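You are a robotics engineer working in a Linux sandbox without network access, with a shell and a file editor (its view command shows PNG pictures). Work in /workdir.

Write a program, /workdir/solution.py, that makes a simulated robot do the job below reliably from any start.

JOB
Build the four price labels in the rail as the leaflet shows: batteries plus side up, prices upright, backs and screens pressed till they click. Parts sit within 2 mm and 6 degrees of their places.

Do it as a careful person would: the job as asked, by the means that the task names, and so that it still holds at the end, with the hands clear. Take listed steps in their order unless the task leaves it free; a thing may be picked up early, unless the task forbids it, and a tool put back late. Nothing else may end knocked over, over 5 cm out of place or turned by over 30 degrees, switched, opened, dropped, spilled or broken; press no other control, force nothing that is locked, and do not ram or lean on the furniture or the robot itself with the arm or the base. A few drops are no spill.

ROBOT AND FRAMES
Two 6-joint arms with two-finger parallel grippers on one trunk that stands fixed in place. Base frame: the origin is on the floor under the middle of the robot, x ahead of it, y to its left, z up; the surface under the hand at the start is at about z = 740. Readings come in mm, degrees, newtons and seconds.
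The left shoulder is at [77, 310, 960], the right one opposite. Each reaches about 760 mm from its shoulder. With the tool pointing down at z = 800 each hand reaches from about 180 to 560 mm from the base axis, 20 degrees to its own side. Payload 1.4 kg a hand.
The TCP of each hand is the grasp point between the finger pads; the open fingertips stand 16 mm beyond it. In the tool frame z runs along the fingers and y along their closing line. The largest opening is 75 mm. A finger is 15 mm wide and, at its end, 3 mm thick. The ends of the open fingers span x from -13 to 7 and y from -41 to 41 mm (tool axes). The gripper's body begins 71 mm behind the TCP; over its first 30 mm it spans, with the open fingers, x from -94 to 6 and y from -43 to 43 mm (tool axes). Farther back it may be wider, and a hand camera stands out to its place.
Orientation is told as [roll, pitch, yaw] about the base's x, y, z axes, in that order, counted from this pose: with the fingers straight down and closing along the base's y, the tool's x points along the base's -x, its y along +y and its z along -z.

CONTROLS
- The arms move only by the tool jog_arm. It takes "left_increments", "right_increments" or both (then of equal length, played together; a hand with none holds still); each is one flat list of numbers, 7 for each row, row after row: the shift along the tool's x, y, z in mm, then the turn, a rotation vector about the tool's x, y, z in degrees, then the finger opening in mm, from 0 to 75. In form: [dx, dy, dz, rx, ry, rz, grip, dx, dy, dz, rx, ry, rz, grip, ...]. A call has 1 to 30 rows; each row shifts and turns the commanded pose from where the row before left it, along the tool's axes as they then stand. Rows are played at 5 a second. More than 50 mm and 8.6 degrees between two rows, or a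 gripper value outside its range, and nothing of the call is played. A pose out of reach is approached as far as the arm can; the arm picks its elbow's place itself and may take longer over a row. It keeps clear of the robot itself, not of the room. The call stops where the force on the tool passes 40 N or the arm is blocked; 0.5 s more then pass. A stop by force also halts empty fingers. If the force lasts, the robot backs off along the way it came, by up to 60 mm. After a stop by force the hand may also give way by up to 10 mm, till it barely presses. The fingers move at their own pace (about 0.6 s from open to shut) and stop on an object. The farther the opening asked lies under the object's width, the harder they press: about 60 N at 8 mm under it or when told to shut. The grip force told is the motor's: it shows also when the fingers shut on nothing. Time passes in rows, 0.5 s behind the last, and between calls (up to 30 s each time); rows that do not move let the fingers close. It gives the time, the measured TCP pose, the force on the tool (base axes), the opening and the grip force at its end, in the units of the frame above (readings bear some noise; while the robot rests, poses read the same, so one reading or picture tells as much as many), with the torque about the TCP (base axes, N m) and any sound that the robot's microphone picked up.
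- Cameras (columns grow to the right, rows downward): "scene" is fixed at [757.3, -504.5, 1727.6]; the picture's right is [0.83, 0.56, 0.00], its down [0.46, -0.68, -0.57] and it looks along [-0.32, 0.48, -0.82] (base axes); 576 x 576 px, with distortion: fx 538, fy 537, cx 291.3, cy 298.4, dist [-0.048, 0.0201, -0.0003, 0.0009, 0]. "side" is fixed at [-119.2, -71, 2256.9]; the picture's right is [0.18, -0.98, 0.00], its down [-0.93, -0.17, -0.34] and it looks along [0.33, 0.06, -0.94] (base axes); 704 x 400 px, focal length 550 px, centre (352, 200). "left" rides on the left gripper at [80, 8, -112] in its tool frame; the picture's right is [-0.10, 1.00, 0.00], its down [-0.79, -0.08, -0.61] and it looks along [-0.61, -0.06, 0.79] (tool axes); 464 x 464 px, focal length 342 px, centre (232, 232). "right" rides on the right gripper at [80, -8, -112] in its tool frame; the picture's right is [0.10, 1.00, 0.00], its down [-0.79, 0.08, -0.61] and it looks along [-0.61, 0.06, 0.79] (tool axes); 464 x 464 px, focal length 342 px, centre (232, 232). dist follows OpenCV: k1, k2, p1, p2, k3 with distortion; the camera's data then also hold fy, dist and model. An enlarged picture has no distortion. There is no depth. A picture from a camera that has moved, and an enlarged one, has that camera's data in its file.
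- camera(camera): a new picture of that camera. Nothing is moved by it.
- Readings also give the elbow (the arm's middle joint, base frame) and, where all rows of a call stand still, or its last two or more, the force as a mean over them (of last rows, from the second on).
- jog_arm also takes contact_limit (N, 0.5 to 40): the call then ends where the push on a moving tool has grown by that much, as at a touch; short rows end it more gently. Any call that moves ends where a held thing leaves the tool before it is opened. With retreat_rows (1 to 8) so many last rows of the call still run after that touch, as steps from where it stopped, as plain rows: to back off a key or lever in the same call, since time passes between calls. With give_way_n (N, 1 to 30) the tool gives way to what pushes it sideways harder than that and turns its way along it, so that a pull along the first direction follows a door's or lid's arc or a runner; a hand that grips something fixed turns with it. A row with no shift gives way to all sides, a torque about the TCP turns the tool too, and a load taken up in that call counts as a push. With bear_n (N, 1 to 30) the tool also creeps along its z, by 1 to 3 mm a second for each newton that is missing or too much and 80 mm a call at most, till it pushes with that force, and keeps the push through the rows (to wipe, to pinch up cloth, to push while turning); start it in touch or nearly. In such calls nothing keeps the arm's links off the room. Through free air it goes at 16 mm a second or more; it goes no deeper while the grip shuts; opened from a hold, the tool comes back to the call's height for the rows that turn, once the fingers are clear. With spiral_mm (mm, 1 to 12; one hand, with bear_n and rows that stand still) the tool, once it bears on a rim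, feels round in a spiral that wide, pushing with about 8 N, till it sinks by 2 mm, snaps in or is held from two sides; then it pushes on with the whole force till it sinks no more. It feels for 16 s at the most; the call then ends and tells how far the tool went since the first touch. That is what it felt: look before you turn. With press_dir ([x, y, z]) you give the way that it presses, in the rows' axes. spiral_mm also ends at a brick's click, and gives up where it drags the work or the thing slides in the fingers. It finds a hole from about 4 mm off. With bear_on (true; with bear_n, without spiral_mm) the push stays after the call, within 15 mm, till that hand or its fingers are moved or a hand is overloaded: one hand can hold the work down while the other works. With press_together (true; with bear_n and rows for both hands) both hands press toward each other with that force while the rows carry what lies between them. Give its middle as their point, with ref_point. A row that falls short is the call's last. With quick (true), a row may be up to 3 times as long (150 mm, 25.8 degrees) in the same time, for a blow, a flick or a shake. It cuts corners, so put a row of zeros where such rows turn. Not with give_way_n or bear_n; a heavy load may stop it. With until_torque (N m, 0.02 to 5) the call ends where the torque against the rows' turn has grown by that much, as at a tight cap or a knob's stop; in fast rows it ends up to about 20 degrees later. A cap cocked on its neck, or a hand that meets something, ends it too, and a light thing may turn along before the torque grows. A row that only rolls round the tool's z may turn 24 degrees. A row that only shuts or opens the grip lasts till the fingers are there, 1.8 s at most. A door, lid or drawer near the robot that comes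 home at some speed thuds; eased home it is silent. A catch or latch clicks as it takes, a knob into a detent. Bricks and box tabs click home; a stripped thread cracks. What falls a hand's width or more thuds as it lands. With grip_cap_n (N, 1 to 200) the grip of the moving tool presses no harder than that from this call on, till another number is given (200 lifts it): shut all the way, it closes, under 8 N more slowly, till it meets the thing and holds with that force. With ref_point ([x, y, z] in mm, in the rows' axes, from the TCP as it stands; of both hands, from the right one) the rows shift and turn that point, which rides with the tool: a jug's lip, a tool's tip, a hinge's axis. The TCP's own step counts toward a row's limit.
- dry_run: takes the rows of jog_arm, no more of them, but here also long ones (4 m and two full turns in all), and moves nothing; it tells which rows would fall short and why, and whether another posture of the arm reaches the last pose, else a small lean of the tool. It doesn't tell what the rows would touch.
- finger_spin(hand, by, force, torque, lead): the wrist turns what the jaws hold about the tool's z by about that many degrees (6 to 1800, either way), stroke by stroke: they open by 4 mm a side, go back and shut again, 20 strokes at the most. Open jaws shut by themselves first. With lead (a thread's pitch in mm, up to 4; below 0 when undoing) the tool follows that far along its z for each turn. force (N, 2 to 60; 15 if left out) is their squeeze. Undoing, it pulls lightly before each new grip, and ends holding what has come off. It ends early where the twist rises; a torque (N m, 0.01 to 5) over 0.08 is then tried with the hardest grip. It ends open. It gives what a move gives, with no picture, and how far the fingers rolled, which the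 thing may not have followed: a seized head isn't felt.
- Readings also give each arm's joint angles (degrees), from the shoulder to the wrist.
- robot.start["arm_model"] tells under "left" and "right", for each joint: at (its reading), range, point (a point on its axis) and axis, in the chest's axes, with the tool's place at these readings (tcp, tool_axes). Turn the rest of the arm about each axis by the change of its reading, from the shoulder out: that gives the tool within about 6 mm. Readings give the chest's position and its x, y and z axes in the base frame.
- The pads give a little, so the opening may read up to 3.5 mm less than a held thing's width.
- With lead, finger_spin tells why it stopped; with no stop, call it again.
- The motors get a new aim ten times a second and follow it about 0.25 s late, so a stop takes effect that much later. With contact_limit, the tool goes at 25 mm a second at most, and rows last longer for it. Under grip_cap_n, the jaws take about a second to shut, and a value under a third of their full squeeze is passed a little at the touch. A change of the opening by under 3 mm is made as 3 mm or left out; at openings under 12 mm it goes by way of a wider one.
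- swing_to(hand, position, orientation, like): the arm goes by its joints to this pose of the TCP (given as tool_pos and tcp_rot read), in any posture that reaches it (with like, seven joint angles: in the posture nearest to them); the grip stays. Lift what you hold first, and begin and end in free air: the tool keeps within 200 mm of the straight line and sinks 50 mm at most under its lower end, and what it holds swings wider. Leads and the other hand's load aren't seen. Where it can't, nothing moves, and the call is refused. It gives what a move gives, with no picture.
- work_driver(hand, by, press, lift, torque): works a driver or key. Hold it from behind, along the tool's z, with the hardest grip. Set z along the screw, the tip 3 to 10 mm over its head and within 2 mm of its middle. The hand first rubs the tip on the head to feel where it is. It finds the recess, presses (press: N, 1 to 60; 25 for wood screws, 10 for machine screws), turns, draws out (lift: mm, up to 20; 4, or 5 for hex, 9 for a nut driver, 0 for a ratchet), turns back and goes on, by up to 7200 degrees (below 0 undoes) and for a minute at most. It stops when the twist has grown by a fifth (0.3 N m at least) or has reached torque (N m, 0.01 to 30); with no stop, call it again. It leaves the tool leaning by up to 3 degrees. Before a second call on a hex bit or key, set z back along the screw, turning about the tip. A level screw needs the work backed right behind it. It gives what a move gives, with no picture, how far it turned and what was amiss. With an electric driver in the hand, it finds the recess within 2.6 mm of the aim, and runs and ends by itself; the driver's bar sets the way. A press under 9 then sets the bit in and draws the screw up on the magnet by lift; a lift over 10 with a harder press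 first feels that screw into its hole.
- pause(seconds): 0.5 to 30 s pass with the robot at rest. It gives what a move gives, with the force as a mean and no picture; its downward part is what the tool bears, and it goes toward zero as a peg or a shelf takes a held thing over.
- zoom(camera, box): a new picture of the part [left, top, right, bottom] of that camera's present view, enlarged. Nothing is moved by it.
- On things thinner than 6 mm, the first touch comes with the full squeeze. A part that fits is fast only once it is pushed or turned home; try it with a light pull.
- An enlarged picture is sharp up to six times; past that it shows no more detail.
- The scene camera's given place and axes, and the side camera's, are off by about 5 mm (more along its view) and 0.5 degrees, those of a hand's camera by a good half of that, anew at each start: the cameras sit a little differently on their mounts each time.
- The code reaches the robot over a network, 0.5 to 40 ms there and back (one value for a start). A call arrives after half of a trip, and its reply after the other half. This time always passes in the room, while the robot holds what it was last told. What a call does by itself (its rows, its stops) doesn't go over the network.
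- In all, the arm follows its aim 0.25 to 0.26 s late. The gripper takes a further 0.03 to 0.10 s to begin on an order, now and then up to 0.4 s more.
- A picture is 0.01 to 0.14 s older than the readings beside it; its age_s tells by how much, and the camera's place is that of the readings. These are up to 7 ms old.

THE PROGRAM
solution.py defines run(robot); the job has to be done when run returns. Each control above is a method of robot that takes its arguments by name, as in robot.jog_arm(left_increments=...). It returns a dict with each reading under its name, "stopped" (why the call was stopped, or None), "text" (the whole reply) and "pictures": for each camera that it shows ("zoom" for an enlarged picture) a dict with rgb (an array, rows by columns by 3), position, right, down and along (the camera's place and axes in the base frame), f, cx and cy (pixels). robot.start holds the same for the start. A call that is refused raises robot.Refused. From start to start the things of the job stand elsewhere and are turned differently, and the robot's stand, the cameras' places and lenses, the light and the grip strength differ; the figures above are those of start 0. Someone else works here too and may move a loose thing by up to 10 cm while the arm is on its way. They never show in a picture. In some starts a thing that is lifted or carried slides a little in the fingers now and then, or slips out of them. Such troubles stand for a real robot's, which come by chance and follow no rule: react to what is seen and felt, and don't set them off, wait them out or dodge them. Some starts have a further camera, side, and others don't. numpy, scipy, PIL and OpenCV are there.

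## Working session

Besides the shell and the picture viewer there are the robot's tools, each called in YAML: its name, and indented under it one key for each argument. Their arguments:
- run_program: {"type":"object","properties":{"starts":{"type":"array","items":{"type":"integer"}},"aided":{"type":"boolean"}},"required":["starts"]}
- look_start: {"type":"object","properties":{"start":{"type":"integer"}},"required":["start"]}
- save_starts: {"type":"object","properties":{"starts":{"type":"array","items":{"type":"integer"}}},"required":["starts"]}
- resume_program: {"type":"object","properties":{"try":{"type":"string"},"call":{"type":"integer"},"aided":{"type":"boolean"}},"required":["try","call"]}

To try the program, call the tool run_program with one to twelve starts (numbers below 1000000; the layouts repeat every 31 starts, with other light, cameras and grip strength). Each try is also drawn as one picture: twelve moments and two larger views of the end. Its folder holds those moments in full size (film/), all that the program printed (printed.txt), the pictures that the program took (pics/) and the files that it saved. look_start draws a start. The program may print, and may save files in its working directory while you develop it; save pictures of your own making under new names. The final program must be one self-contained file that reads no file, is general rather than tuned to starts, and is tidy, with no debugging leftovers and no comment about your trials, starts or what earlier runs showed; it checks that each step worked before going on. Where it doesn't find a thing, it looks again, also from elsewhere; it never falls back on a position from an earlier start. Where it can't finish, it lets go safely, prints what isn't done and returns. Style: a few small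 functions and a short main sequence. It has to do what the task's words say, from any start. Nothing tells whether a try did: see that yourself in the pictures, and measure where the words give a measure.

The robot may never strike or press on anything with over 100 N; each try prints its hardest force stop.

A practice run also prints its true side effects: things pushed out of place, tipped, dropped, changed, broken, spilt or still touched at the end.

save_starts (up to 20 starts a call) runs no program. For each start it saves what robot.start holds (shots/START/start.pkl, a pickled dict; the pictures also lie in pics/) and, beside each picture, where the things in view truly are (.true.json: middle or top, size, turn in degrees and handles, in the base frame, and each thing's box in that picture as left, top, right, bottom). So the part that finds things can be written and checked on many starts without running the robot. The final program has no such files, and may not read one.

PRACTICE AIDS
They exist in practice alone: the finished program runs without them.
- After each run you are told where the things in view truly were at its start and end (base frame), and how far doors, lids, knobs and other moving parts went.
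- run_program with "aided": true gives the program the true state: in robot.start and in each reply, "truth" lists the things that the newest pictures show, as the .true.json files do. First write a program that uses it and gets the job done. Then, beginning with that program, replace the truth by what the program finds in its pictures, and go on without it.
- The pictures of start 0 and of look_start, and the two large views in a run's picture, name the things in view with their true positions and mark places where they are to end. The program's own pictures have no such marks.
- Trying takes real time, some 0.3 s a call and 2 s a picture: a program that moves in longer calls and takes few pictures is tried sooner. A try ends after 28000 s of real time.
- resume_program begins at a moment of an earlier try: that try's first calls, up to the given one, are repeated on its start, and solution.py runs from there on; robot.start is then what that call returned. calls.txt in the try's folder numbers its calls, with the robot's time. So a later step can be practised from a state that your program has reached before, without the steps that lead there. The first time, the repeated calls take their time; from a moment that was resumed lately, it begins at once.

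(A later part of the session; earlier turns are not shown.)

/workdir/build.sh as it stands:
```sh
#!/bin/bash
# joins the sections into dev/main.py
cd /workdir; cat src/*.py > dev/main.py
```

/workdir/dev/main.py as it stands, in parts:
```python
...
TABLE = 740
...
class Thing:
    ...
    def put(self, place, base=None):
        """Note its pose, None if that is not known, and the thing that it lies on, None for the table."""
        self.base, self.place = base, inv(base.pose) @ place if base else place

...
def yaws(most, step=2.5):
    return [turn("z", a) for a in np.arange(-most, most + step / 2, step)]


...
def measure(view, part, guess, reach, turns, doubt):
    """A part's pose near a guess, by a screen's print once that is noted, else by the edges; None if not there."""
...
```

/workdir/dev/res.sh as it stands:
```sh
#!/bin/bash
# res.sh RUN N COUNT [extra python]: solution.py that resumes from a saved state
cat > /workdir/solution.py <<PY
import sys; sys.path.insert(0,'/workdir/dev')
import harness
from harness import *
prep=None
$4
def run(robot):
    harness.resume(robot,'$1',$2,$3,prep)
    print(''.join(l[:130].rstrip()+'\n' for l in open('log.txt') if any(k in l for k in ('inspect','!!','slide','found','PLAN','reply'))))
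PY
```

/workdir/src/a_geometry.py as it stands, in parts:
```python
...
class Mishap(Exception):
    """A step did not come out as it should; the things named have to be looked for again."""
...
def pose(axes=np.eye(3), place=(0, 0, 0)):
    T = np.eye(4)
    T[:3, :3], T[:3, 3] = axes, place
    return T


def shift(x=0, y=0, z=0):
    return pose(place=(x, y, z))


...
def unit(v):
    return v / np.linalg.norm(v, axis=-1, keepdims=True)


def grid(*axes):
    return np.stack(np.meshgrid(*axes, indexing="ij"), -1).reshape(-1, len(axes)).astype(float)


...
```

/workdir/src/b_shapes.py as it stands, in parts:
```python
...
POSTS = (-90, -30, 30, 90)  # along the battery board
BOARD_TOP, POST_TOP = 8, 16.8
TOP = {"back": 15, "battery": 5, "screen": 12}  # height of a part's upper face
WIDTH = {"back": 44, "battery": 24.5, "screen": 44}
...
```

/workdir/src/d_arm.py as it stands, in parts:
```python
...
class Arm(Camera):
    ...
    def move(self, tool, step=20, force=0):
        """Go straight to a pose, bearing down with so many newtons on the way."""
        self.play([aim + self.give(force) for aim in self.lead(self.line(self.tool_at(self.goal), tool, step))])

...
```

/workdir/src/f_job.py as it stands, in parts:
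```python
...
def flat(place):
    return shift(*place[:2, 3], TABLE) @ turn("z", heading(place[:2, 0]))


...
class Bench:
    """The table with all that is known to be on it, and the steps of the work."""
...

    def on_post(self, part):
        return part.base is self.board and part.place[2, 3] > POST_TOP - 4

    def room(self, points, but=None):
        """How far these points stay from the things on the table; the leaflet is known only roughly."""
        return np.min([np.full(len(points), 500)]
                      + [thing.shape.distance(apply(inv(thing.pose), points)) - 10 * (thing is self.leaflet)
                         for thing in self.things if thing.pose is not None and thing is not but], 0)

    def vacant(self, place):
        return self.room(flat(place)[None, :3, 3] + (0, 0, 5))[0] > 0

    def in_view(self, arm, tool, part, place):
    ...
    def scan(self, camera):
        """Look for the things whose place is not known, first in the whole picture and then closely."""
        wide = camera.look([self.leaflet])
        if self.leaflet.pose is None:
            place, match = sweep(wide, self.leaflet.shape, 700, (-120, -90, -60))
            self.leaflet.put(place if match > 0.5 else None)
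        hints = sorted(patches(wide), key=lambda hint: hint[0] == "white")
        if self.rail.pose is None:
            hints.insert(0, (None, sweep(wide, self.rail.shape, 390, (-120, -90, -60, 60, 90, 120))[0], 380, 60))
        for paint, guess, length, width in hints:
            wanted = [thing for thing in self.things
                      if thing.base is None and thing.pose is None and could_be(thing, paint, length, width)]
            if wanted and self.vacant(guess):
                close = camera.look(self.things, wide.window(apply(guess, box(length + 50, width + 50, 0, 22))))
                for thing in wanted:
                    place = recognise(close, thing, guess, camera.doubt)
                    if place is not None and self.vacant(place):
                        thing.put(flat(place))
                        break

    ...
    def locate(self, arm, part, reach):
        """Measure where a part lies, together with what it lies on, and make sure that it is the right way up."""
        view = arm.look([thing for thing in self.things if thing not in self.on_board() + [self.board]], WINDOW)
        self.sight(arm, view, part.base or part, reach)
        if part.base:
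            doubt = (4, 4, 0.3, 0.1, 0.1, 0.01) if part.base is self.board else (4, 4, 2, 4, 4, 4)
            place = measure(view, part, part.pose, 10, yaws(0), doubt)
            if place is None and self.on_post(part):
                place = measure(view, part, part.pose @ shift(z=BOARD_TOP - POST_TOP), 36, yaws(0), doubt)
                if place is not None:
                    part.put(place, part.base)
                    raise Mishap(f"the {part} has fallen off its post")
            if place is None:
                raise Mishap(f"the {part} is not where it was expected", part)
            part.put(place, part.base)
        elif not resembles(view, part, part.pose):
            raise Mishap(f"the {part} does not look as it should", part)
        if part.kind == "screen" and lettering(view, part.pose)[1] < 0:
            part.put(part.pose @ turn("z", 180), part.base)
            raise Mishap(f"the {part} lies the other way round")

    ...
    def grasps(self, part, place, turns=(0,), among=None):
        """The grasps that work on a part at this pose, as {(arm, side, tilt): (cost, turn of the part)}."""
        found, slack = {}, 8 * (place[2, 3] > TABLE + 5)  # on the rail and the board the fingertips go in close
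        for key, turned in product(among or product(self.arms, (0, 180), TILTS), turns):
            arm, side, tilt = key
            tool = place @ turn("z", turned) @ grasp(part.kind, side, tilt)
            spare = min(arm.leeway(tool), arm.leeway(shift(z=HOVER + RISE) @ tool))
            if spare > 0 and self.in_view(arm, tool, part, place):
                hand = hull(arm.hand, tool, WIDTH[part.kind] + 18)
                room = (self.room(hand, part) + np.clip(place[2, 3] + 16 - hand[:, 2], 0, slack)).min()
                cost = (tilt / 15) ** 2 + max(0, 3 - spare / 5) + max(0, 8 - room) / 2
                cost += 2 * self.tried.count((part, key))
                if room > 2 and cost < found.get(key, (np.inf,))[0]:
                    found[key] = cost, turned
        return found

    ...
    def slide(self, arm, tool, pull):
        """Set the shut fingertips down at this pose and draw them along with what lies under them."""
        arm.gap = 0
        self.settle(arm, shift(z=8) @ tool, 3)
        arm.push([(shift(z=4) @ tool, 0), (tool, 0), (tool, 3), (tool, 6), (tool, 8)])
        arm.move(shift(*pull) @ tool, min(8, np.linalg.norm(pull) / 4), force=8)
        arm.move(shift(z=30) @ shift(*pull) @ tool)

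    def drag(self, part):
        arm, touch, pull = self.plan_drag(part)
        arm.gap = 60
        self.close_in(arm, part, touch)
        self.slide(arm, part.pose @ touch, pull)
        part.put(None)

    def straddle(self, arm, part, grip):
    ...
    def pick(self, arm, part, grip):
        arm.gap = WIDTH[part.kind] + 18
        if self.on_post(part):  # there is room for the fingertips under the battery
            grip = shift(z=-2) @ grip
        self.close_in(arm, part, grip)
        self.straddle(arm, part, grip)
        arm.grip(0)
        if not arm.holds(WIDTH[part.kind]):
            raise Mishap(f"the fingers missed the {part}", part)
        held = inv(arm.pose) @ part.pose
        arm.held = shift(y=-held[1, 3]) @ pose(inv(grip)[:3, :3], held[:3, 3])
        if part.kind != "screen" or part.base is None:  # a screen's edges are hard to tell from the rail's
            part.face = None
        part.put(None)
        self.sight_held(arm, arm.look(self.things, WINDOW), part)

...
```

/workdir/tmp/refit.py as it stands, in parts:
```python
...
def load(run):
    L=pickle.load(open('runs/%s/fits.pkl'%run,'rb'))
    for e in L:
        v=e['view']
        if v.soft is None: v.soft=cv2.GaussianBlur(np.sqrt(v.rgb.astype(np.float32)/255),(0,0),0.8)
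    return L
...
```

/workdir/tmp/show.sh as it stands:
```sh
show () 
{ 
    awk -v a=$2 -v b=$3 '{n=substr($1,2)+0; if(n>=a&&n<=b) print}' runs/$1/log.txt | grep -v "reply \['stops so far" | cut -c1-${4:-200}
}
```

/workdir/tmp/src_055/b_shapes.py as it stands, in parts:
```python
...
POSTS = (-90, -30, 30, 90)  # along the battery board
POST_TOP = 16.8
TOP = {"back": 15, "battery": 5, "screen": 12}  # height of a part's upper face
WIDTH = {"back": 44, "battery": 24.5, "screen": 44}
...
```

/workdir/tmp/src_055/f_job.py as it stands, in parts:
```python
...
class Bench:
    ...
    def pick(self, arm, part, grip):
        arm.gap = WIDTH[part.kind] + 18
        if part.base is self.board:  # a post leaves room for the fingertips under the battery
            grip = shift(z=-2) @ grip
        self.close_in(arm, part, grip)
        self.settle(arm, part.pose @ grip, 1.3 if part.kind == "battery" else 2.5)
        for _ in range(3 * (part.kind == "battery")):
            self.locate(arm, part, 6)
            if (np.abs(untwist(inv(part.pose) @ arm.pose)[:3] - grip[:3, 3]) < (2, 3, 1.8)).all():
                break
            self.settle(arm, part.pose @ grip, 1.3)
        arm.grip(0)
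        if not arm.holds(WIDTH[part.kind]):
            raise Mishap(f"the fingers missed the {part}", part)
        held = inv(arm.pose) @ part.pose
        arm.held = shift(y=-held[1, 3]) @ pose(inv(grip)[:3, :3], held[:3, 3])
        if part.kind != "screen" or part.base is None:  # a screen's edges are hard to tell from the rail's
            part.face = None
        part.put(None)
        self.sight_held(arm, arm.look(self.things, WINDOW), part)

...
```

resume_program:
  try: "058_start211"
  call: 217
  aided: true

```text
start 211: the program ran to its end; ended at 837 s after 221 calls; force stops 0; side effects: none; picture: runs/067_start211/film.png
truly, at the start (base frame, mm): label rail middle [471.0, -8.0, 751.0], turned -90.0 degrees; coin battery middle [606.0, 71.0, 759.0], turned -95.0 degrees; coin battery middle [600.0, 11.0, 759.0], turned -95.0 degrees; coin battery middle [595.0, -49.0, 759.0], turned -95.0 degrees; coin battery middle [589.0, -109.0, 759.0], turned -95.0 degrees; green label back middle [547.0, 461.0, 751.0], turned 108.0 degrees; green label screen middle [516.0, -386.0, 746.0], turned 110.0 degrees; white label back middle [519.0, 299.0, 751.0], turned 73.0 degrees; white label screen middle [497.0, -489.0, 746.0], turned -108.0 degrees; red label back middle [296.0, 444.0, 751.0], turned 63.0 degrees; red label screen middle [299.0, -67.0, 746.0], turned 98.0 degrees; yellow label back middle [724.0, 360.0, 751.0], turned 118.0 degrees; yellow label screen middle [488.0, -282.0, 746.0], turned -133.0 degrees; battery board middle [598.0, -19.0, 748.0], turned -95.0 degrees
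truly, at the end (base frame, mm): label rail middle [471.0, -8.0, 751.0], turned -90.0 degrees; coin battery middle [471.0, 142.0, 774.0], turned -165.0 degrees; coin battery middle [471.0, -61.0, 774.0], turned -151.0 degrees; coin battery middle [614.0, -30.0, 759.0], turned -89.0 degrees; coin battery middle [471.0, 38.0, 774.0], turned -26.0 degrees; green label back middle [471.0, 142.0, 767.0], turned -91.0 degrees; green label screen middle [516.0, -386.0, 746.0], turned 110.0 degrees; white label back middle [471.0, 38.0, 767.0], turned -91.0 degrees; white label screen middle [497.0, -489.0, 746.0], turned -108.0 degrees; red label back middle [471.0, -60.0, 767.0], turned -90.0 degrees; red label screen middle [299.0, -67.0, 746.0], turned 98.0 degrees; yellow label back middle [471.0, -152.0, 767.0], turned -90.0 degrees; yellow label screen middle [488.0, -282.0, 746.0], turned -133.0 degrees; battery board middle [615.0, 2.0, 748.0], turned -87.0 degrees; leaflet middle [782.0, 18.0, 873.0], turned -86.0 degrees
[True, True]
250:drag; 253:white battery is not where it was expected.; 327:white battery has fallen off its post.; 343:board is not where it was expected.; 345:drag; 396:red battery is out of reach. | 125 pictures, 401 s
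[235 487] inspect inf due 0 False true [-104. 0. 0. -75. 0.]
[250 504] found white label's battery 0.66 [583.5 -28.9 740. 180. ] true [([471.0, 142.0, 774.0], -165.0, 0), ([597.0, 33.0, 751.0
[250 504] PLAN white label's battery [583.5 -28.9 740. 180. ] true [([471.0, 142.0, 774.0], -165.0, 0), ([597.0, 33.0, 751.0], -11
[253 512] !! Mishap: the white label's battery is not where it was expected.
[271 530] inspect inf due 0 False true [-104. 0. 0. -75. 0.]
[324 575] PLAN white label's battery [ 606.7 7.7 756.7 -156.6] true [([471.0, 142.0, 774.0], -165.0, 0), ([597.0, 33.0, 751.0], -1
[327 594] !! Mishap: the white label's battery has fallen off its post.
[327 594] PLAN white label's battery [602.9 30.3 748.5 -35.7] true [([471.0, 142.0, 774.0], -165.0, 0), ([597.0, 33.0, 751.0], -11
[343 648] !! Mishap: the board is not where it was expected.
[345 648] found board 0.60 [666.3 -30.8 744.1 -87.6] true [([661.0, -29.0, 748.0], -87.0, 0)]
[345 648] PLAN white label's battery [659.3 19.7 748. -27.6] true [([471.0, 142.0, 774.0], -165.0, 0), ([654.0, 22.0, 750.0], -108
[349 662] slide [-65.8 23.9 0. ]
[363 672] found white label's battery 0.64 [604.4 -69.4 740.1 90. ] true [([471.0, 142.0, 774.0], -165.0, 0), ([597.0, 54.0, 750.0
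[363 672] PLAN white label's battery [ 604.4 -69.4 740. -150. ] true [([471.0, 142.0, 774.0], -165.0, 0), ([597.0, 54.0, 750.0], -
[390 742] inspect 0.4 due 0 [-0.4 -0. -0.1 0. -0. -0. ] true [ 0. 0. 0. 64. 0.]
[390 742] slide [ 0.3 -10.4 0. ]
[396 754] inspect 0.4 due 0 [-0.4 -0. -0. -0. -0. -0. ] true [ 0. 0. 0. 64. 0.]
[396 754] PLAN red label's battery [675.7 -52.1 756.6 -85.9] true [([471.0, 142.0, 774.0], -165.0, 0), ([597.0, 54.0, 750.0], -106
[396 754] !! Mishap: the red label's battery is out of reach.
[404 754] found red label's battery 0.76 [588.5 69.7 740. 26.6] true [([471.0, 142.0, 774.0], -165.0, 0), ([597.0, 54.0, 750.0], -
[404 754] PLAN red label's battery [588.5 69.7 740. -48.4] true [([471.0, 142.0, 774.0], -165.0, 0), ([597.0, 54.0, 750.0], -106.0
[432 826] inspect 0.7 due 0 [ 0.6 -0.2 -0. -0. 0. 0. ] true [ 1. 0. 0. -60. 0.]
[432 826] slide [ 2.7 10.3 0. ]
[438 837] inspect 0.5 due 0 [ 0.5 -0. -0. -0. 0. 0. ] true [ 1. 0. 0. -61. 0.]
```

```bash
cd /workdir; source tmp/show.sh; show 067_start211 324 366 330 | grep -v "scan" | sed 's/true \[(.*)\]//' | cut -c1-170
```

```text
[324 575] PLAN white label's battery [ 606.7 7.7 756.7 -156.6]  ('right', 'tilt 40', None)
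[326 594] am [ 0.4 -0.3 -1. 0.1 0.4 -0.2]
[327 594] sight board 0.71 [-2.5 -1.8 1.4 -0.2 1.2 1.3] err [-0.2 0.1 0.1 1.6 1.5 3.2 7.4 2.4 0.9]
[327 594] plus 0.53
[327 594] !! Mishap: the white label's battery has fallen off its post.
[327 594] PLAN white label's battery [602.9 30.3 748.5 -35.7]  ('left', 'tilt 30', None)
[330 620] am [ 3. 0.6 0.2 0.1 0.2 -0.1]
[331 620] sight board 0.83 [-1.8 -2.5 0.2 -0.3 -0.7 -0.1] err [ 0. -0.1 0.1 0. -1.6 -2.1 3.7 -1.8 1.2]
[331 620] plus 0.69
[331 620] on base white label's battery 0.80 [ 0.1 0.1 -0. 0. 0. -0. ]
[332 624] am [-2.8 -1. -1.5 -0.1 -0.4 -0.1]
[333 626] am [ 0.3 -0.8 -0.6 0.1 0.3 0.3]
[334 626] sight board 0.82 [ 0.6 3.9 -1.3 0.6 0.2 -0.4] err [ 0. -0.1 0.1 0.2 -1.6 -2.2 3.3 -1.7 0.8]
[334 626] plus 0.71
[334 626] on base white label's battery 0.87 [ 0.1 -0. 0. -0. -0. 0. ]
[335 630] am [-6.9 -0. -3.2 -0. -0.8 -0.1]
[336 633] am [-1.8 0.4 -0.3 -0.2 -0.2 -0. ]
[337 636] am [-0.6 -0.2 -1.2 0.1 -0. 0.1]
[338 636] sight board 0.81 [ 1.8 11.4 -1.1 0.4 -0. -3.3] err [ 0.1 -0.2 0. 0.4 -1.6 -2.3 2.5 -1.7 0.4]
[338 636] plus 0.72
[338 636] on base white label's battery 0.82 [ 0.1 -0.2 0. -0. 0. 0. ]
[339 640] am [-3.5 1.6 -0.2 0.1 -1. 0. ]
[340 642] am [-3.3 2.3 0.4 -0.6 -0.7 0.1]
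[341 645] am [ 4.4 -3.2 -1.8 0.7 1.2 -0.3]
[342 648] am [-0.4 0.1 5.1 -0.3 -0.7 0.4]
[343 648] !! Mishap: the board is not where it was expected.
[345 648] found board 0.60 [666.3 -30.8 744.1 -87.6] 
[345 648] PLAN white label's battery [659.3 19.7 748. -27.6]  None
[345 648] drag left [-9.7 0.6 18.5] [-20.4 69.3 59. 11.6 4.7 -84.1] [-65.8 23.9 0. ]
[347 659] am [-1.4 8.7 2.3 -1.6 -0.1 -0.3]
[348 662] am [-1.3 3.2 0.5 -0.5 -0.1 -0.2]
[349 662] sight board 0.68 [-9.9 10.1 -0.1 2.3 0.1 2. ] err [-0.2 -0.2 0. 0.5 -1.4 -2.3 3. -0.1 0.6]
[349 662] plus 0.69
[349 662] on base white label's battery 0.76 [-0.8 -0.3 -0. -0. 0. 0. ]
[349 662] slide [-65.8 23.9 0. ]
[350 666] am [ 0.1 2.1 0.7 -0.2 0.1 0.2]
[351 668] push 8 off [ 0.2 3.1 0.8 -0.2 -0. 0.4] F [-5.8, 3.3, 11.8]
[363 672] plus 0.60
[363 672] found white label's battery 0.64 [604.4 -69.4 740.1 90. ] 
[363 672] PLAN white label's battery [ 604.4 -69.4 740. -150. ]  ('right', 'tilt 30', None)
[366 697] am [ 0.3 1.5 0.8 -0.3 -0.1 -0.1]
```

```bash
cd /workdir; python - <<'E'
def sub(p,*pairs):
    s=open(p).read()
    for a,b in pairs:
        assert s.count(a)==1,(p,a,s.count(a))
        s=s.replace(a,b)
    open(p,'w').write(s)
sub('src/f_job.py',
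('''    def vacant(self, place):
        return self.room(flat(place)[None, :3, 3] + (0, 0, 5))[0] > 0
''','''    def vacant(self, view, place):
        """Whether no known thing lies at this place or just in front of it."""
        spot = flat(place)[:3, 3] + (0, 0, 5)
        return self.room(spot + grid(range(0, 40, 5)) * unit(view.camera[:3, 3] - spot)).min() > 4
'''),
('self.vacant(guess)','self.vacant(wide, guess)'),('self.vacant(place)','self.vacant(wide, place)'),
('''        found, slack = {}, 8 * (place[2, 3] > TABLE + 5)  # on the rail and the board the fingertips go in close
''','''        found, slack = {}, np.clip(place[2, 3] - TABLE - 6, 0, 8)  # on the rail and the board the fingertips go close
'''))
E
./build.sh; awk 'length>120' src/*.py
```

```text
(no output)
```

resume_program:
  try: "058_start211"
  call: 217
  aided: true

```text
start 211: the program ran to its end; ended at 1035 s after 403 calls; force stops 0; side effects: none; picture: runs/068_start211/film.png
truly, at the start (base frame, mm): label rail middle [471.0, -8.0, 751.0], turned -90.0 degrees; coin battery middle [606.0, 71.0, 759.0], turned -95.0 degrees; coin battery middle [600.0, 11.0, 759.0], turned -95.0 degrees; coin battery middle [595.0, -49.0, 759.0], turned -95.0 degrees; coin battery middle [589.0, -109.0, 759.0], turned -95.0 degrees; green label back middle [547.0, 461.0, 751.0], turned 108.0 degrees; green label screen middle [516.0, -386.0, 746.0], turned 110.0 degrees; white label back middle [519.0, 299.0, 751.0], turned 73.0 degrees; white label screen middle [497.0, -489.0, 746.0], turned -108.0 degrees; red label back middle [296.0, 444.0, 751.0], turned 63.0 degrees; red label screen middle [299.0, -67.0, 746.0], turned 98.0 degrees; yellow label back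 middle [724.0, 360.0, 751.0], turned 118.0 degrees; yellow label screen middle [488.0, -282.0, 746.0], turned -133.0 degrees; battery board middle [598.0, -19.0, 748.0], turned -95.0 degrees
truly, at the end (base frame, mm): label rail middle [471.0, -8.0, 751.0], turned -90.0 degrees; coin battery middle [471.0, 142.0, 774.0], turned -165.0 degrees; coin battery middle [557.0, 38.0, 751.0], turned -105.0 degrees; coin battery middle [471.0, 38.0, 774.0], turned 7.0 degrees; coin battery middle [581.0, -102.0, 759.0], turned -82.0 degrees; green label back middle [471.0, 142.0, 767.0], turned -91.0 degrees; green label screen middle [516.0, -386.0, 746.0], turned 110.0 degrees; white label back middle [471.0, 38.0, 767.0], turned -91.0 degrees; white label screen middle [497.0, -489.0, 746.0], turned -108.0 degrees; red label back middle [471.0, -60.0, 767.0], turned -90.0 degrees; red label screen middle [299.0, -67.0, 746.0], turned 98.0 degrees; yellow label back middle [471.0, -152.0, 767.0], turned -90.0 degrees; yellow label screen middle [488.0, -282.0, 746.0], turned -133.0 degrees; battery board middle [570.0, -12.0, 748.0], turned -82.0 degrees; leaflet middle [768.0, 17.0, 873.0], turned -84.0 degrees
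 -156.6] true [([471.0, 142.0, 774.0], -165.0, 0), ([597.0, 33.0, 751.0], -1
[291 546] !! Mishap: the white label's battery has fallen off its post.
[291 546] PLAN white label's battery [603. 30.3 748.3 -35.6] true [([471.0, 142.0, 774.0], -165.0, 0), ([597.0, 33.0, 751.0], -116
[304 589] !! Mishap: the left arm can't reach so far.
[304 589] PLAN white label's battery [625.1 25. 746.2 -40.5] true [([471.0, 142.0, 774.0], -165.0, 0), ([619.0, 27.0, 750.0], -121
[308 600] slide [-70. 0. 0.]
[318 612] found white label's battery 0.58 [ 587.4 -17.7 740.3 -180. ] true [([471.0, 142.0, 774.0], -165.0, 0), ([557.0, 38.0, 75
[318 612] PLAN white label's battery [ 587.4 -17.7 740. -180. ] true [([471.0, 142.0, 774.0], -165.0, 0), ([557.0, 38.0, 751.0], -
[344 679] inspect 0.2 due 0 [-0.1 -0.2 0. 0. -0. -0. ] true [ 0. 0. 0. 97. 0.]
[344 679] slide [ 9.8 -3.1 0. ]
[350 689] inspect 0.2 due 0 [-0.1 -0.2 0. 0. -0. -0. ] true [ 0. 0. 0. 97. 0.]
[350 689] PLAN red label's battery [ 616.5 -47.8 757.8 -176.2] true [([471.0, 142.0, 774.0], -165.0, 0), ([557.0, 38.0, 751.0], -1
[354 712] !! Mishap: the board is not where it was expected.
[356 712] found board 0.67 [575.2 -11.9 743.8 -83.2] true [([570.0, -12.0, 748.0], -82.0, 0)]
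[356 712] PLAN red label's battery [ 578.8 -41.7 756.8 -158.2] true [([471.0, 142.0, 774.0], -165.0, 0), ([557.0, 38.0, 751.0], -1
[359 718] !! Mishap: the red label's battery is not where it was expected.
[373 734] inspect inf due 0 False true [-98. 0. 0. 97. 0.]
[420 777] PLAN red label's battery [ 579.3 -43.2 756.1 -172.5] true [([471.0, 142.0, 774.0], -165.0, 0), ([557.0, 38.0, 751.0], -1
[423 796] !! Mishap: the red label's battery is not where it was expected.
[438 814] inspect inf due 0 False true [-98. 0. 0. 97. 0.]
[485 858] PLAN red label's battery [579.1 -42.7 756.4 -37.6] true [([471.0, 142.0, 774.0], -165.0, 0), ([557.0, 38.0, 751.0], -105
[489 881] !! Mishap: the red label's battery is not where it was expected.
[505 898] inspect inf due 0 False true [-98. 0. 0. 97. 0.]
[550 943] PLAN red label's battery [578.1 -43.1 757.5 7.2] true [([471.0, 142.0, 774.0], -165.0, 0), ([557.0, 38.0, 751.0], -105.0
[553 958] !! Mishap: the red label's battery is not where it was expected.
[569 975] inspect inf due 0 False true [-98. 0. 0. 97. 0.]
[617 1018] PLAN red label's battery [ 578.8 -42.6 757. -172.8] true [([471.0, 142.0, 774.0], -165.0, 0), ([557.0, 38.0, 751.0], -1
[620 1035] !! Mishap: the red label's battery is not where it was expected.
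```

```bash
cd /workdir; source tmp/show.sh; show 068_start211 291 305 330 | grep -v "scan" | sed 's/true \[(.*)\]//' | cut -c1-150; python - <<'E'
import sys,pickle;sys.path[:0]=['dev','tmp']
from harness import *
L=pickle.load(open('runs/068_start211/fits.pkl','rb'))
ns=sorted({e['n'] for e in L if 291<e['n']<305})[:3];print(ns)
cv2.imwrite('tmp/o.png',np.hstack([[e for e in L if e['n']==n][0]['view'].rgb for n in ns])[...,::-1])
E
```

```text
[291 546] sight board 0.71 [-2.3 -1.7 1. -0.2 1.2 1.3] err [-0.2 0.1 0.1 1.5 1.5 3.3 7.2 2.3 0.8]
[291 546] plus 0.49
[291 546] !! Mishap: the white label's battery has fallen off its post.
[291 546] PLAN white label's battery [603. 30.3 748.3 -35.6]  ('left', 'tilt 30', None)
[294 568] am [ 2.3 -0.6 0.8 0.2 0.3 0.2]
[295 568] sight board 0.83 [-1.8 -1.5 0.8 -0.3 -0.8 -0.2] err [ 0. -0.1 0.1 0.2 -1.5 -2.1 4.3 -1.9 1.3]
[295 568] plus 0.63
[295 568] on base white label's battery 0.79 [ 0.1 0.2 -0. 0. 0. -0. ]
[296 572] am [-4.4 -0.7 -2.2 0.1 -0.6 0. ]
[297 574] am [-3.9 0.1 -1.8 -0.1 -0.4 -0.1]
[298 577] am [-0. -0.3 0.1 -0.1 -0.2 0.1]
[299 577] sight board 0.81 [ 2. 5.7 -2. 0.6 0.2 -1.3] err [ 0.1 -0.1 0. 0.4 -1.6 -2.2 3.5 -1.8 0.9]
[299 577] plus 0.65
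[299 577] on base white label's battery 0.88 [ 0.3 -0.1 0. -0. 0. 0. ]
[300 580] am [-2.8 -1.3 -0. 0.3 -0.6 -0.1]
[301 583] am [-1.9 2. -0.3 -0.2 -0.4 0.2]
[302 586] am [ 0.2 1.1 -1.9 0. 0.3 -0.1]
[303 589] am [-0.5 0.9 -1.2 -0.1 -0.1 -0.2]
[304 589] sight board 0.81 [ 3.5 14.6 -1.2 0.2 -0.2 -3.8] err [ 0.1 -0.2 -0. 0.6 -1.6 -2.3 2.6 -1.8 0.2]
[304 589] plus 0.63
[304 589] on base white label's battery 0.82 [ 0.1 -0.2 0. -0. 0. 0. ]
[304 589] !! Mishap: the left arm can't reach so far.
[304 589] PLAN white label's battery [625.1 25. 746.2 -40.5]  None
[304 589] drag left [-6.7 -2.7 20.2] [-30.9 67.3 57.2 25.2 -0.8 88.2] [-70. 0. 0.]
[295, 299, 304]
```

View /workdir/tmp/o.png

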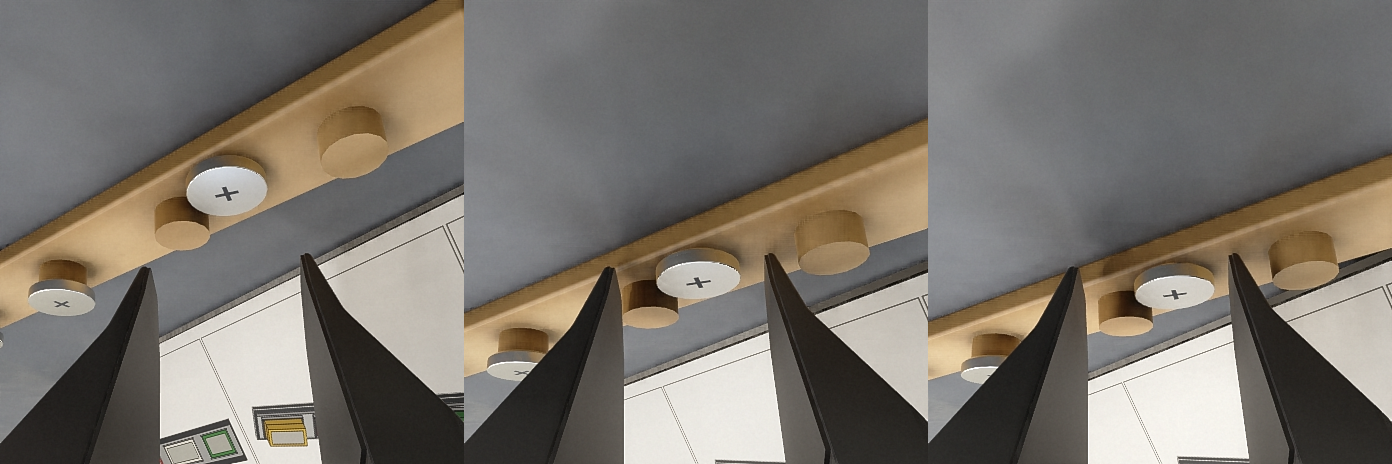

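```bash
cd /workdir; python - <<'E'
def sub(p,*pairs):
    s=open(p).read()
    for a,b in pairs:
        assert s.count(a)==1,(p,a,s.count(a))
        s=s.replace(a,b)
    open(p,'w').write(s)
sub('src/f_job.py',
('''        if self.on_post(part):  # there is room for the fingertips under the battery
            grip = shift(z=-2) @ grip
''','''        if part.base is self.board:  # the fingertips reach under a battery on its post, but stay off the light board
            grip = shift(z=-2 if self.on_post(part) else 1.5) @ grip
'''),
('''        self.slide(arm, part.pose @ touch, pull)
        part.put(None)
''','''        self.slide(arm, part.pose @ touch, pull)
        (part.base or part).put(None)  # what it lies on comes along
'''))
E
./build.sh; cat > dev/drop2.txt <<'E'
def prep(b,part):
    todo=dict(zip([p for p in b.parts if p in b.things],(28,-30)));f=Bench.align
    def align(s,arm,p):
        if p in todo:
            k=todo.pop(p);T=arm.pose.copy();arm.move(shift(z=8)@T);arm.move(shift(*k*s.board.pose[:3,0])@shift(z=8)@T);arm.grip(40);arm.move(shift(z=30)@arm.pose)
            arm.grip(0);arm.adrift=True
            raise Mishap('slipped')
        return f(s,arm,p)
    Bench.align=align
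E
dev/res.sh 038_start126 146 2 "$(cat dev/drop2.txt)"; sed -i "s/l\[:130\]/l[:110]/" solution.py
```

```text
(no output)
```

resume_program:
  try: "038_start126"
  call: 146
  aided: true

```text
start 126: the program ran to its end; ended at 918 s after 455 calls; force stops 0; side effects: none; picture: runs/069_start126/film.png
truly, at the start (base frame, mm): label rail middle [421.0, 92.0, 751.0], turned -90.0 degrees; coin battery middle [501.0, 118.0, 759.0], turned -84.0 degrees; coin battery middle [507.0, 58.0, 759.0], turned -84.0 degrees; coin battery middle [514.0, -2.0, 759.0], turned -84.0 degrees; coin battery middle [521.0, -61.0, 759.0], turned -84.0 degrees; green label back middle [313.0, 577.0, 751.0], turned 114.0 degrees; green label screen middle [500.0, -184.0, 746.0], turned 24.0 degrees; white label back middle [508.0, 277.0, 751.0], turned -76.0 degrees; white label screen middle [307.0, -87.0, 746.0], turned 108.0 degrees; red label back middle [281.0, 224.0, 751.0], turned -127.0 degrees; red label screen middle [364.0, -340.0, 746.0], turned 56.0 degrees; yellow label back middle [440.0, 441.0, 751.0], turned 16.0 degrees; yellow label screen middle [326.0, -223.0, 746.0], turned 130.0 degrees; battery board middle [511.0, 28.0, 748.0], turned -84.0 degrees; leaflet middle [698.0, 90.0, 873.0], turned -81.0 degrees
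truly, at the end (base frame, mm): label rail middle [421.0, 92.0, 751.0], turned -90.0 degrees; coin battery middle [420.0, 242.0, 774.0], turned 134.0 degrees; coin battery middle [555.0, 37.0, 748.0], turned -120.0 degrees; coin battery middle [421.0, 40.0, 774.0], turned -172.0 degrees; coin battery middle [421.0, 138.0, 774.0], turned 27.0 degrees; green label back middle [421.0, 242.0, 767.0], turned -91.0 degrees; green label screen middle [500.0, -184.0, 746.0], turned 24.0 degrees; white label back middle [421.0, 138.0, 767.0], turned -91.0 degrees; white label screen middle [307.0, -87.0, 746.0], turned 108.0 degrees; red label back middle [421.0, 40.0, 767.0], turned 90.0 degrees; red label screen middle [364.0, -340.0, 746.0], turned 56.0 degrees; yellow label back middle [421.0, -52.0, 767.0], turned -91.0 degrees; yellow label screen middle [326.0, -223.0, 746.0], turned 130.0 degrees; battery board middle [524.0, 17.0, 748.0], turned -108.0 degrees; leaflet middle [698.0, 90.0, 873.0], turned -81.0 degrees; end cap middle [393.0, -607.0, 754.0], turned 0.0 degrees
[408 561] found white label's battery 0.65 [513.4 -79.6 737.5 90. ] true [([420.0, 242.0, 774.0], 134.0, 3), (
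[447 588] PLAN white label's battery [509.1 52.8 756. 67.9] true [([420.0, 242.0, 774.0], 134.0, 3), ([505.0,
[451 598] !! Mishap: the white label's battery is not where it was expected.
[453 598] found white label's battery 0.63 [510.2 26.6 739.8 45. ] true [([420.0, 242.0, 774.0], 134.0, 3), ([
[453 598] PLAN white label's battery [510.2 26.6 740. -15. ] true [([420.0, 242.0, 774.0], 134.0, 3), ([505.0,
[481 656] !! Mishap: the fingers can't be lined up with the white label's battery.
[481 656] PLAN white label's battery [ 514. 25. 744. -105.] true [([420.0, 242.0, 774.0], 134.0, 3), ([508.0,
[497 693] !! Mishap: the fingers missed the white label's battery.
[502 696] found white label's battery 0.66 [514.6 23.6 739.9 90. ] true [([420.0, 242.0, 774.0], 134.0, 3), ([
[502 696] PLAN white label's battery [514.6 23.6 740. -15. ] true [([420.0, 242.0, 774.0], 134.0, 3), ([509.0,
[510 714] !! Mishap: the white label's battery is not where it was expected.
[513 714] found white label's battery 0.62 [542.4 -72.5 739.5 90. ] true [([420.0, 242.0, 774.0], 134.0, 3), (
[513 714] PLAN white label's battery [542.4 -72.5 740. 150. ] true [([420.0, 242.0, 774.0], 134.0, 3), ([529.0
[537 779] inspect 0.6 due 0 [-0.3 -0.5 -0. 0. 0. -0. ] true [ 0. -1. 0. 117. 0.]
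[537 779] slide [ 9.4 -4.8 0. ]
[543 790] inspect 0.6 due 0 [-0.4 -0.5 -0. 0. 0. -0. ] true [ 0. 0. 0. 117. 0.]
[543 790] PLAN red label's battery [469.4 -7.1 748.8 5.7] true [([420.0, 242.0, 774.0], 134.0, 3), ([527.0, 18
[546 800] !! Mishap: the board is not where it was expected.
[548 800] found board 0.78 [ 531.9 9.9 734.1 -108.1] true [([526.0, 12.0, 748.0], -108.0, 0)]
[548 800] PLAN red label's battery [ 522.6 -18.6 756.8 -153.1] true [([420.0, 242.0, 774.0], 134.0, 3), ([527.
[552 812] !! Mishap: the red label's battery has fallen off its post.
[552 812] PLAN red label's battery [ 532.5 15.3 746.5 -108.1] true [([420.0, 242.0, 774.0], 134.0, 3), ([527.0
[565 846] !! Mishap: slipped.
[571 850] found red label's battery 0.66 [560.8 -12.5 739.5 45. ] true [([420.0, 242.0, 774.0], 134.0, 3), ([5
[571 850] PLAN red label's battery [560.8 -12.5 740. -15. ] true [([420.0, 242.0, 774.0], 134.0, 3), ([555.0,
[595 907] inspect 0.5 due 0 [-0.4 -0.3 -0. -0. -0. -0. ] true [ 0. 0. 0. -82. 0.]
[595 907] slide [ 6.9 -7.9 0. ]
[601 918] inspect 0.4 due 0 [-0.3 -0.3 -0. -0. -0. -0. ] true [ 0. 0. 0. -82. 0.]
```

```bash
cd /workdir; source tmp/show.sh; show 069_start126 146 456 400 | grep -v " am \|plus" | sed 's/true \[(.*)\]//; s/err \[.*//' | cut -c1-130 | awk '!/scan/ || c++<6' | head -70
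```

```text
[146 271] PLAN white label's battery [ 511.3 53.8 756.2 -128.5]  ('left', 'tilt 0', None)
[150 279] sight board 0.85 [ 1.1 -0.3 -0.2 -0.9 -0.1 0.1] 
[150 279] on base white label's battery 0.83 [ 0.1 -0.1 0. -0. -0. 0. ]
[154 288] sight board 0.85 [-0.2 -0.6 0.2 -0.3 0.1 -0. ] 
[154 288] on base white label's battery 0.86 [ 0. -0. 0. -0. -0. 0.]
[155 290] grip 22.8
[156 290] held 0.91 [ 1.5 -0.1 12.8 0. -0. -0. ] over seat [ 83.3 85.7 -14.9 -0.4 -0. -38.4] true [-104. -1. 0. -136. 3.]
[161 297] grip 0.0
[161 297] !! Mishap: slipped.
[165 301] scan scene []
[167 301] scan side []
[171 309] scan scene []
[172 309] scan side []
[174 309] scan left []
[176 310] scan scene []
[180 310] review white label's battery
[183 318] sight rail 0.70 [ 1.4 -0.1 -0.8 0. 0.1 -0.2] 
[183 318] inspect inf due 0 False true [-104. -1. 0. -136. 3.]
[236 358] PLAN white label's battery [ 510.9 53. 756.7 -128.5]  ('left', 'tilt 10', None)
[241 372] sight board 0.80 [-0.6 -0. -0.1 1.3 0.2 0.2] 
[241 372] !! Mishap: the white label's battery has fallen off its post.
[241 372] PLAN white label's battery [511.7 28.3 747.7 -83.3]  ('left', 'tilt 20', None)
[244 380] sight board 0.78 [ 1.3 0.7 0.7 0.2 -1. 0.3] 
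[244 380] on base white label's battery 0.78 [-0.1 -0.2 -0. -0. 0. 0. ]
[246 384] sight board 0.82 [-0.2 -0.8 0.4 -0.3 0.2 -0.1] 
[246 384] on base white label's battery 0.80 [-0. -0. -0. -0. 0. 0.]
[247 386] grip 34.8
[247 386] !! Mishap: the fingers missed the white label's battery.
[264 395] review white label's battery
[267 403] sight rail 0.72 [-1. -1. 0.6 -0.3 0.2 -0. ] 
[267 403] inspect inf due 0 False true [-104. -1. 0. -136. 3.]
[323 445] PLAN white label's battery [ 510.1 52.5 757. -128.1]  ('left', 'tilt 10', None)
[328 459] sight board 0.78 [-1.3 0.9 -0.3 -0.1 0.1 -0.1] 
[328 459] !! Mishap: the white label's battery has fallen off its post.
[328 459] PLAN white label's battery [512. 28.5 748. -98.1]  ('left', 'tilt 10', None)
[333 475] sight board 0.75 [ 1. 0.4 -1.4 1.5 0.5 0.2] 
[333 475] on base white label's battery 0.76 [-0.1 -0. -0. 0. -0. -0. ]
[338 486] sight board 0.72 [-0.8 -0.3 -0.7 0.2 0.6 0.3] 
[338 486] on base white label's battery 0.69 [-0.1 -0.1 0. -0. 0. -0. ]
[343 496] sight board 0.71 [ 0.5 -1. -0.3 -0. 0.2 0.7] 
[343 496] on base white label's battery 0.67 [-0. 0. 0. 0. 0. -0.]
[344 499] grip 35.2
[344 499] !! Mishap: the fingers missed the white label's battery.
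[363 508] found white label's battery 0.61 [513.2 -79.4 737.9 90. ] 
[363 508] review white label's battery
[366 516] sight rail 0.71 [-0.5 -0.6 0.3 -0.5 -0.2 0. ] 
[366 516] inspect inf due 0 False true [-104. -1. 0. -136. 3.]
[369 516] found white label's battery 0.86 [448.5 385.6 739.5 180. ] 
[369 516] PLAN white label's battery [448.5 385.6 740. 180. ]  ('left', 'tilt 0', None)
[372 532] !! Mishap: the white label's battery is not where it was expected.
[388 538] review white label's battery
[391 546] sight rail 0.72 [ 0.5 0.2 -0.2 -0.1 -0. 0. ] 
[391 546] inspect inf due 0 False true [-104. -1. 0. -136. 3.]
[408 561] found white label's battery 0.65 [513.4 -79.6 737.5 90. ] 
[447 588] PLAN white label's battery [509.1 52.8 756. 67.9]  ('left', 'tilt 20', None)
[451 598] sight board 0.57 [ -4.9 -38.9 -6.2 2. 0.5 -17.2] 
[451 598] !! Mishap: the white label's battery is not where it was expected.
[453 598] found white label's battery 0.63 [510.2 26.6 739.8 45. ] 
[453 598] PLAN white label's battery [510.2 26.6 740. -15. ]  ('left', 'tilt 20', None)
[456 608] sight white label's battery 0.76 [ 0.6 -3.3 8.3 -0. -0. -0. ] 
```

```bash
cd /workdir; python - <<'E'
def sub(p,*pairs):
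    s=open(p).read()
    for a,b in pairs:
        assert s.count(a)==1,(p,a,s.count(a))
        s=s.replace(a,b)
    open(p,'w').write(s)
sub('src/b_shapes.py',('BOARD_TOP, POST_TOP = 8, 16.8\n','POST_TOP = 16.8\n'))
sub('src/f_job.py',
('''        if part.base is self.board:  # the fingertips reach under a battery on its post, but stay off the light board
            grip = shift(z=-2 if self.on_post(part) else 1.5) @ grip
''','''        if part.base is self.board:  # a post leaves room for the fingertips under the battery
            grip = shift(z=-2) @ grip
'''),
('''            if place is None and self.on_post(part):
                place = measure(view, part, part.pose @ shift(z=BOARD_TOP - POST_TOP), 36, yaws(0), doubt)
                if place is not None:
                    part.put(place, part.base)
                    raise Mishap(f"the {part} has fallen off its post")
''',''),
('''    def on_post(self, part):
        return part.base is self.board and part.place[2, 3] > POST_TOP - 4

''',''),
('''        found, slack = {}, np.clip(place[2, 3] - TABLE - 6, 0, 8)  # on the rail and the board the fingertips go close
''','''        found, slack = {}, 8 * (place[2, 3] > TABLE + 5)  # on the rail and the board the fingertips go in close
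'''))
E
./build.sh; cp dev/solution_dev.py solution.py; diff -r tmp/src_055 src | grep -c '^[<>]'
```

```text
84
```

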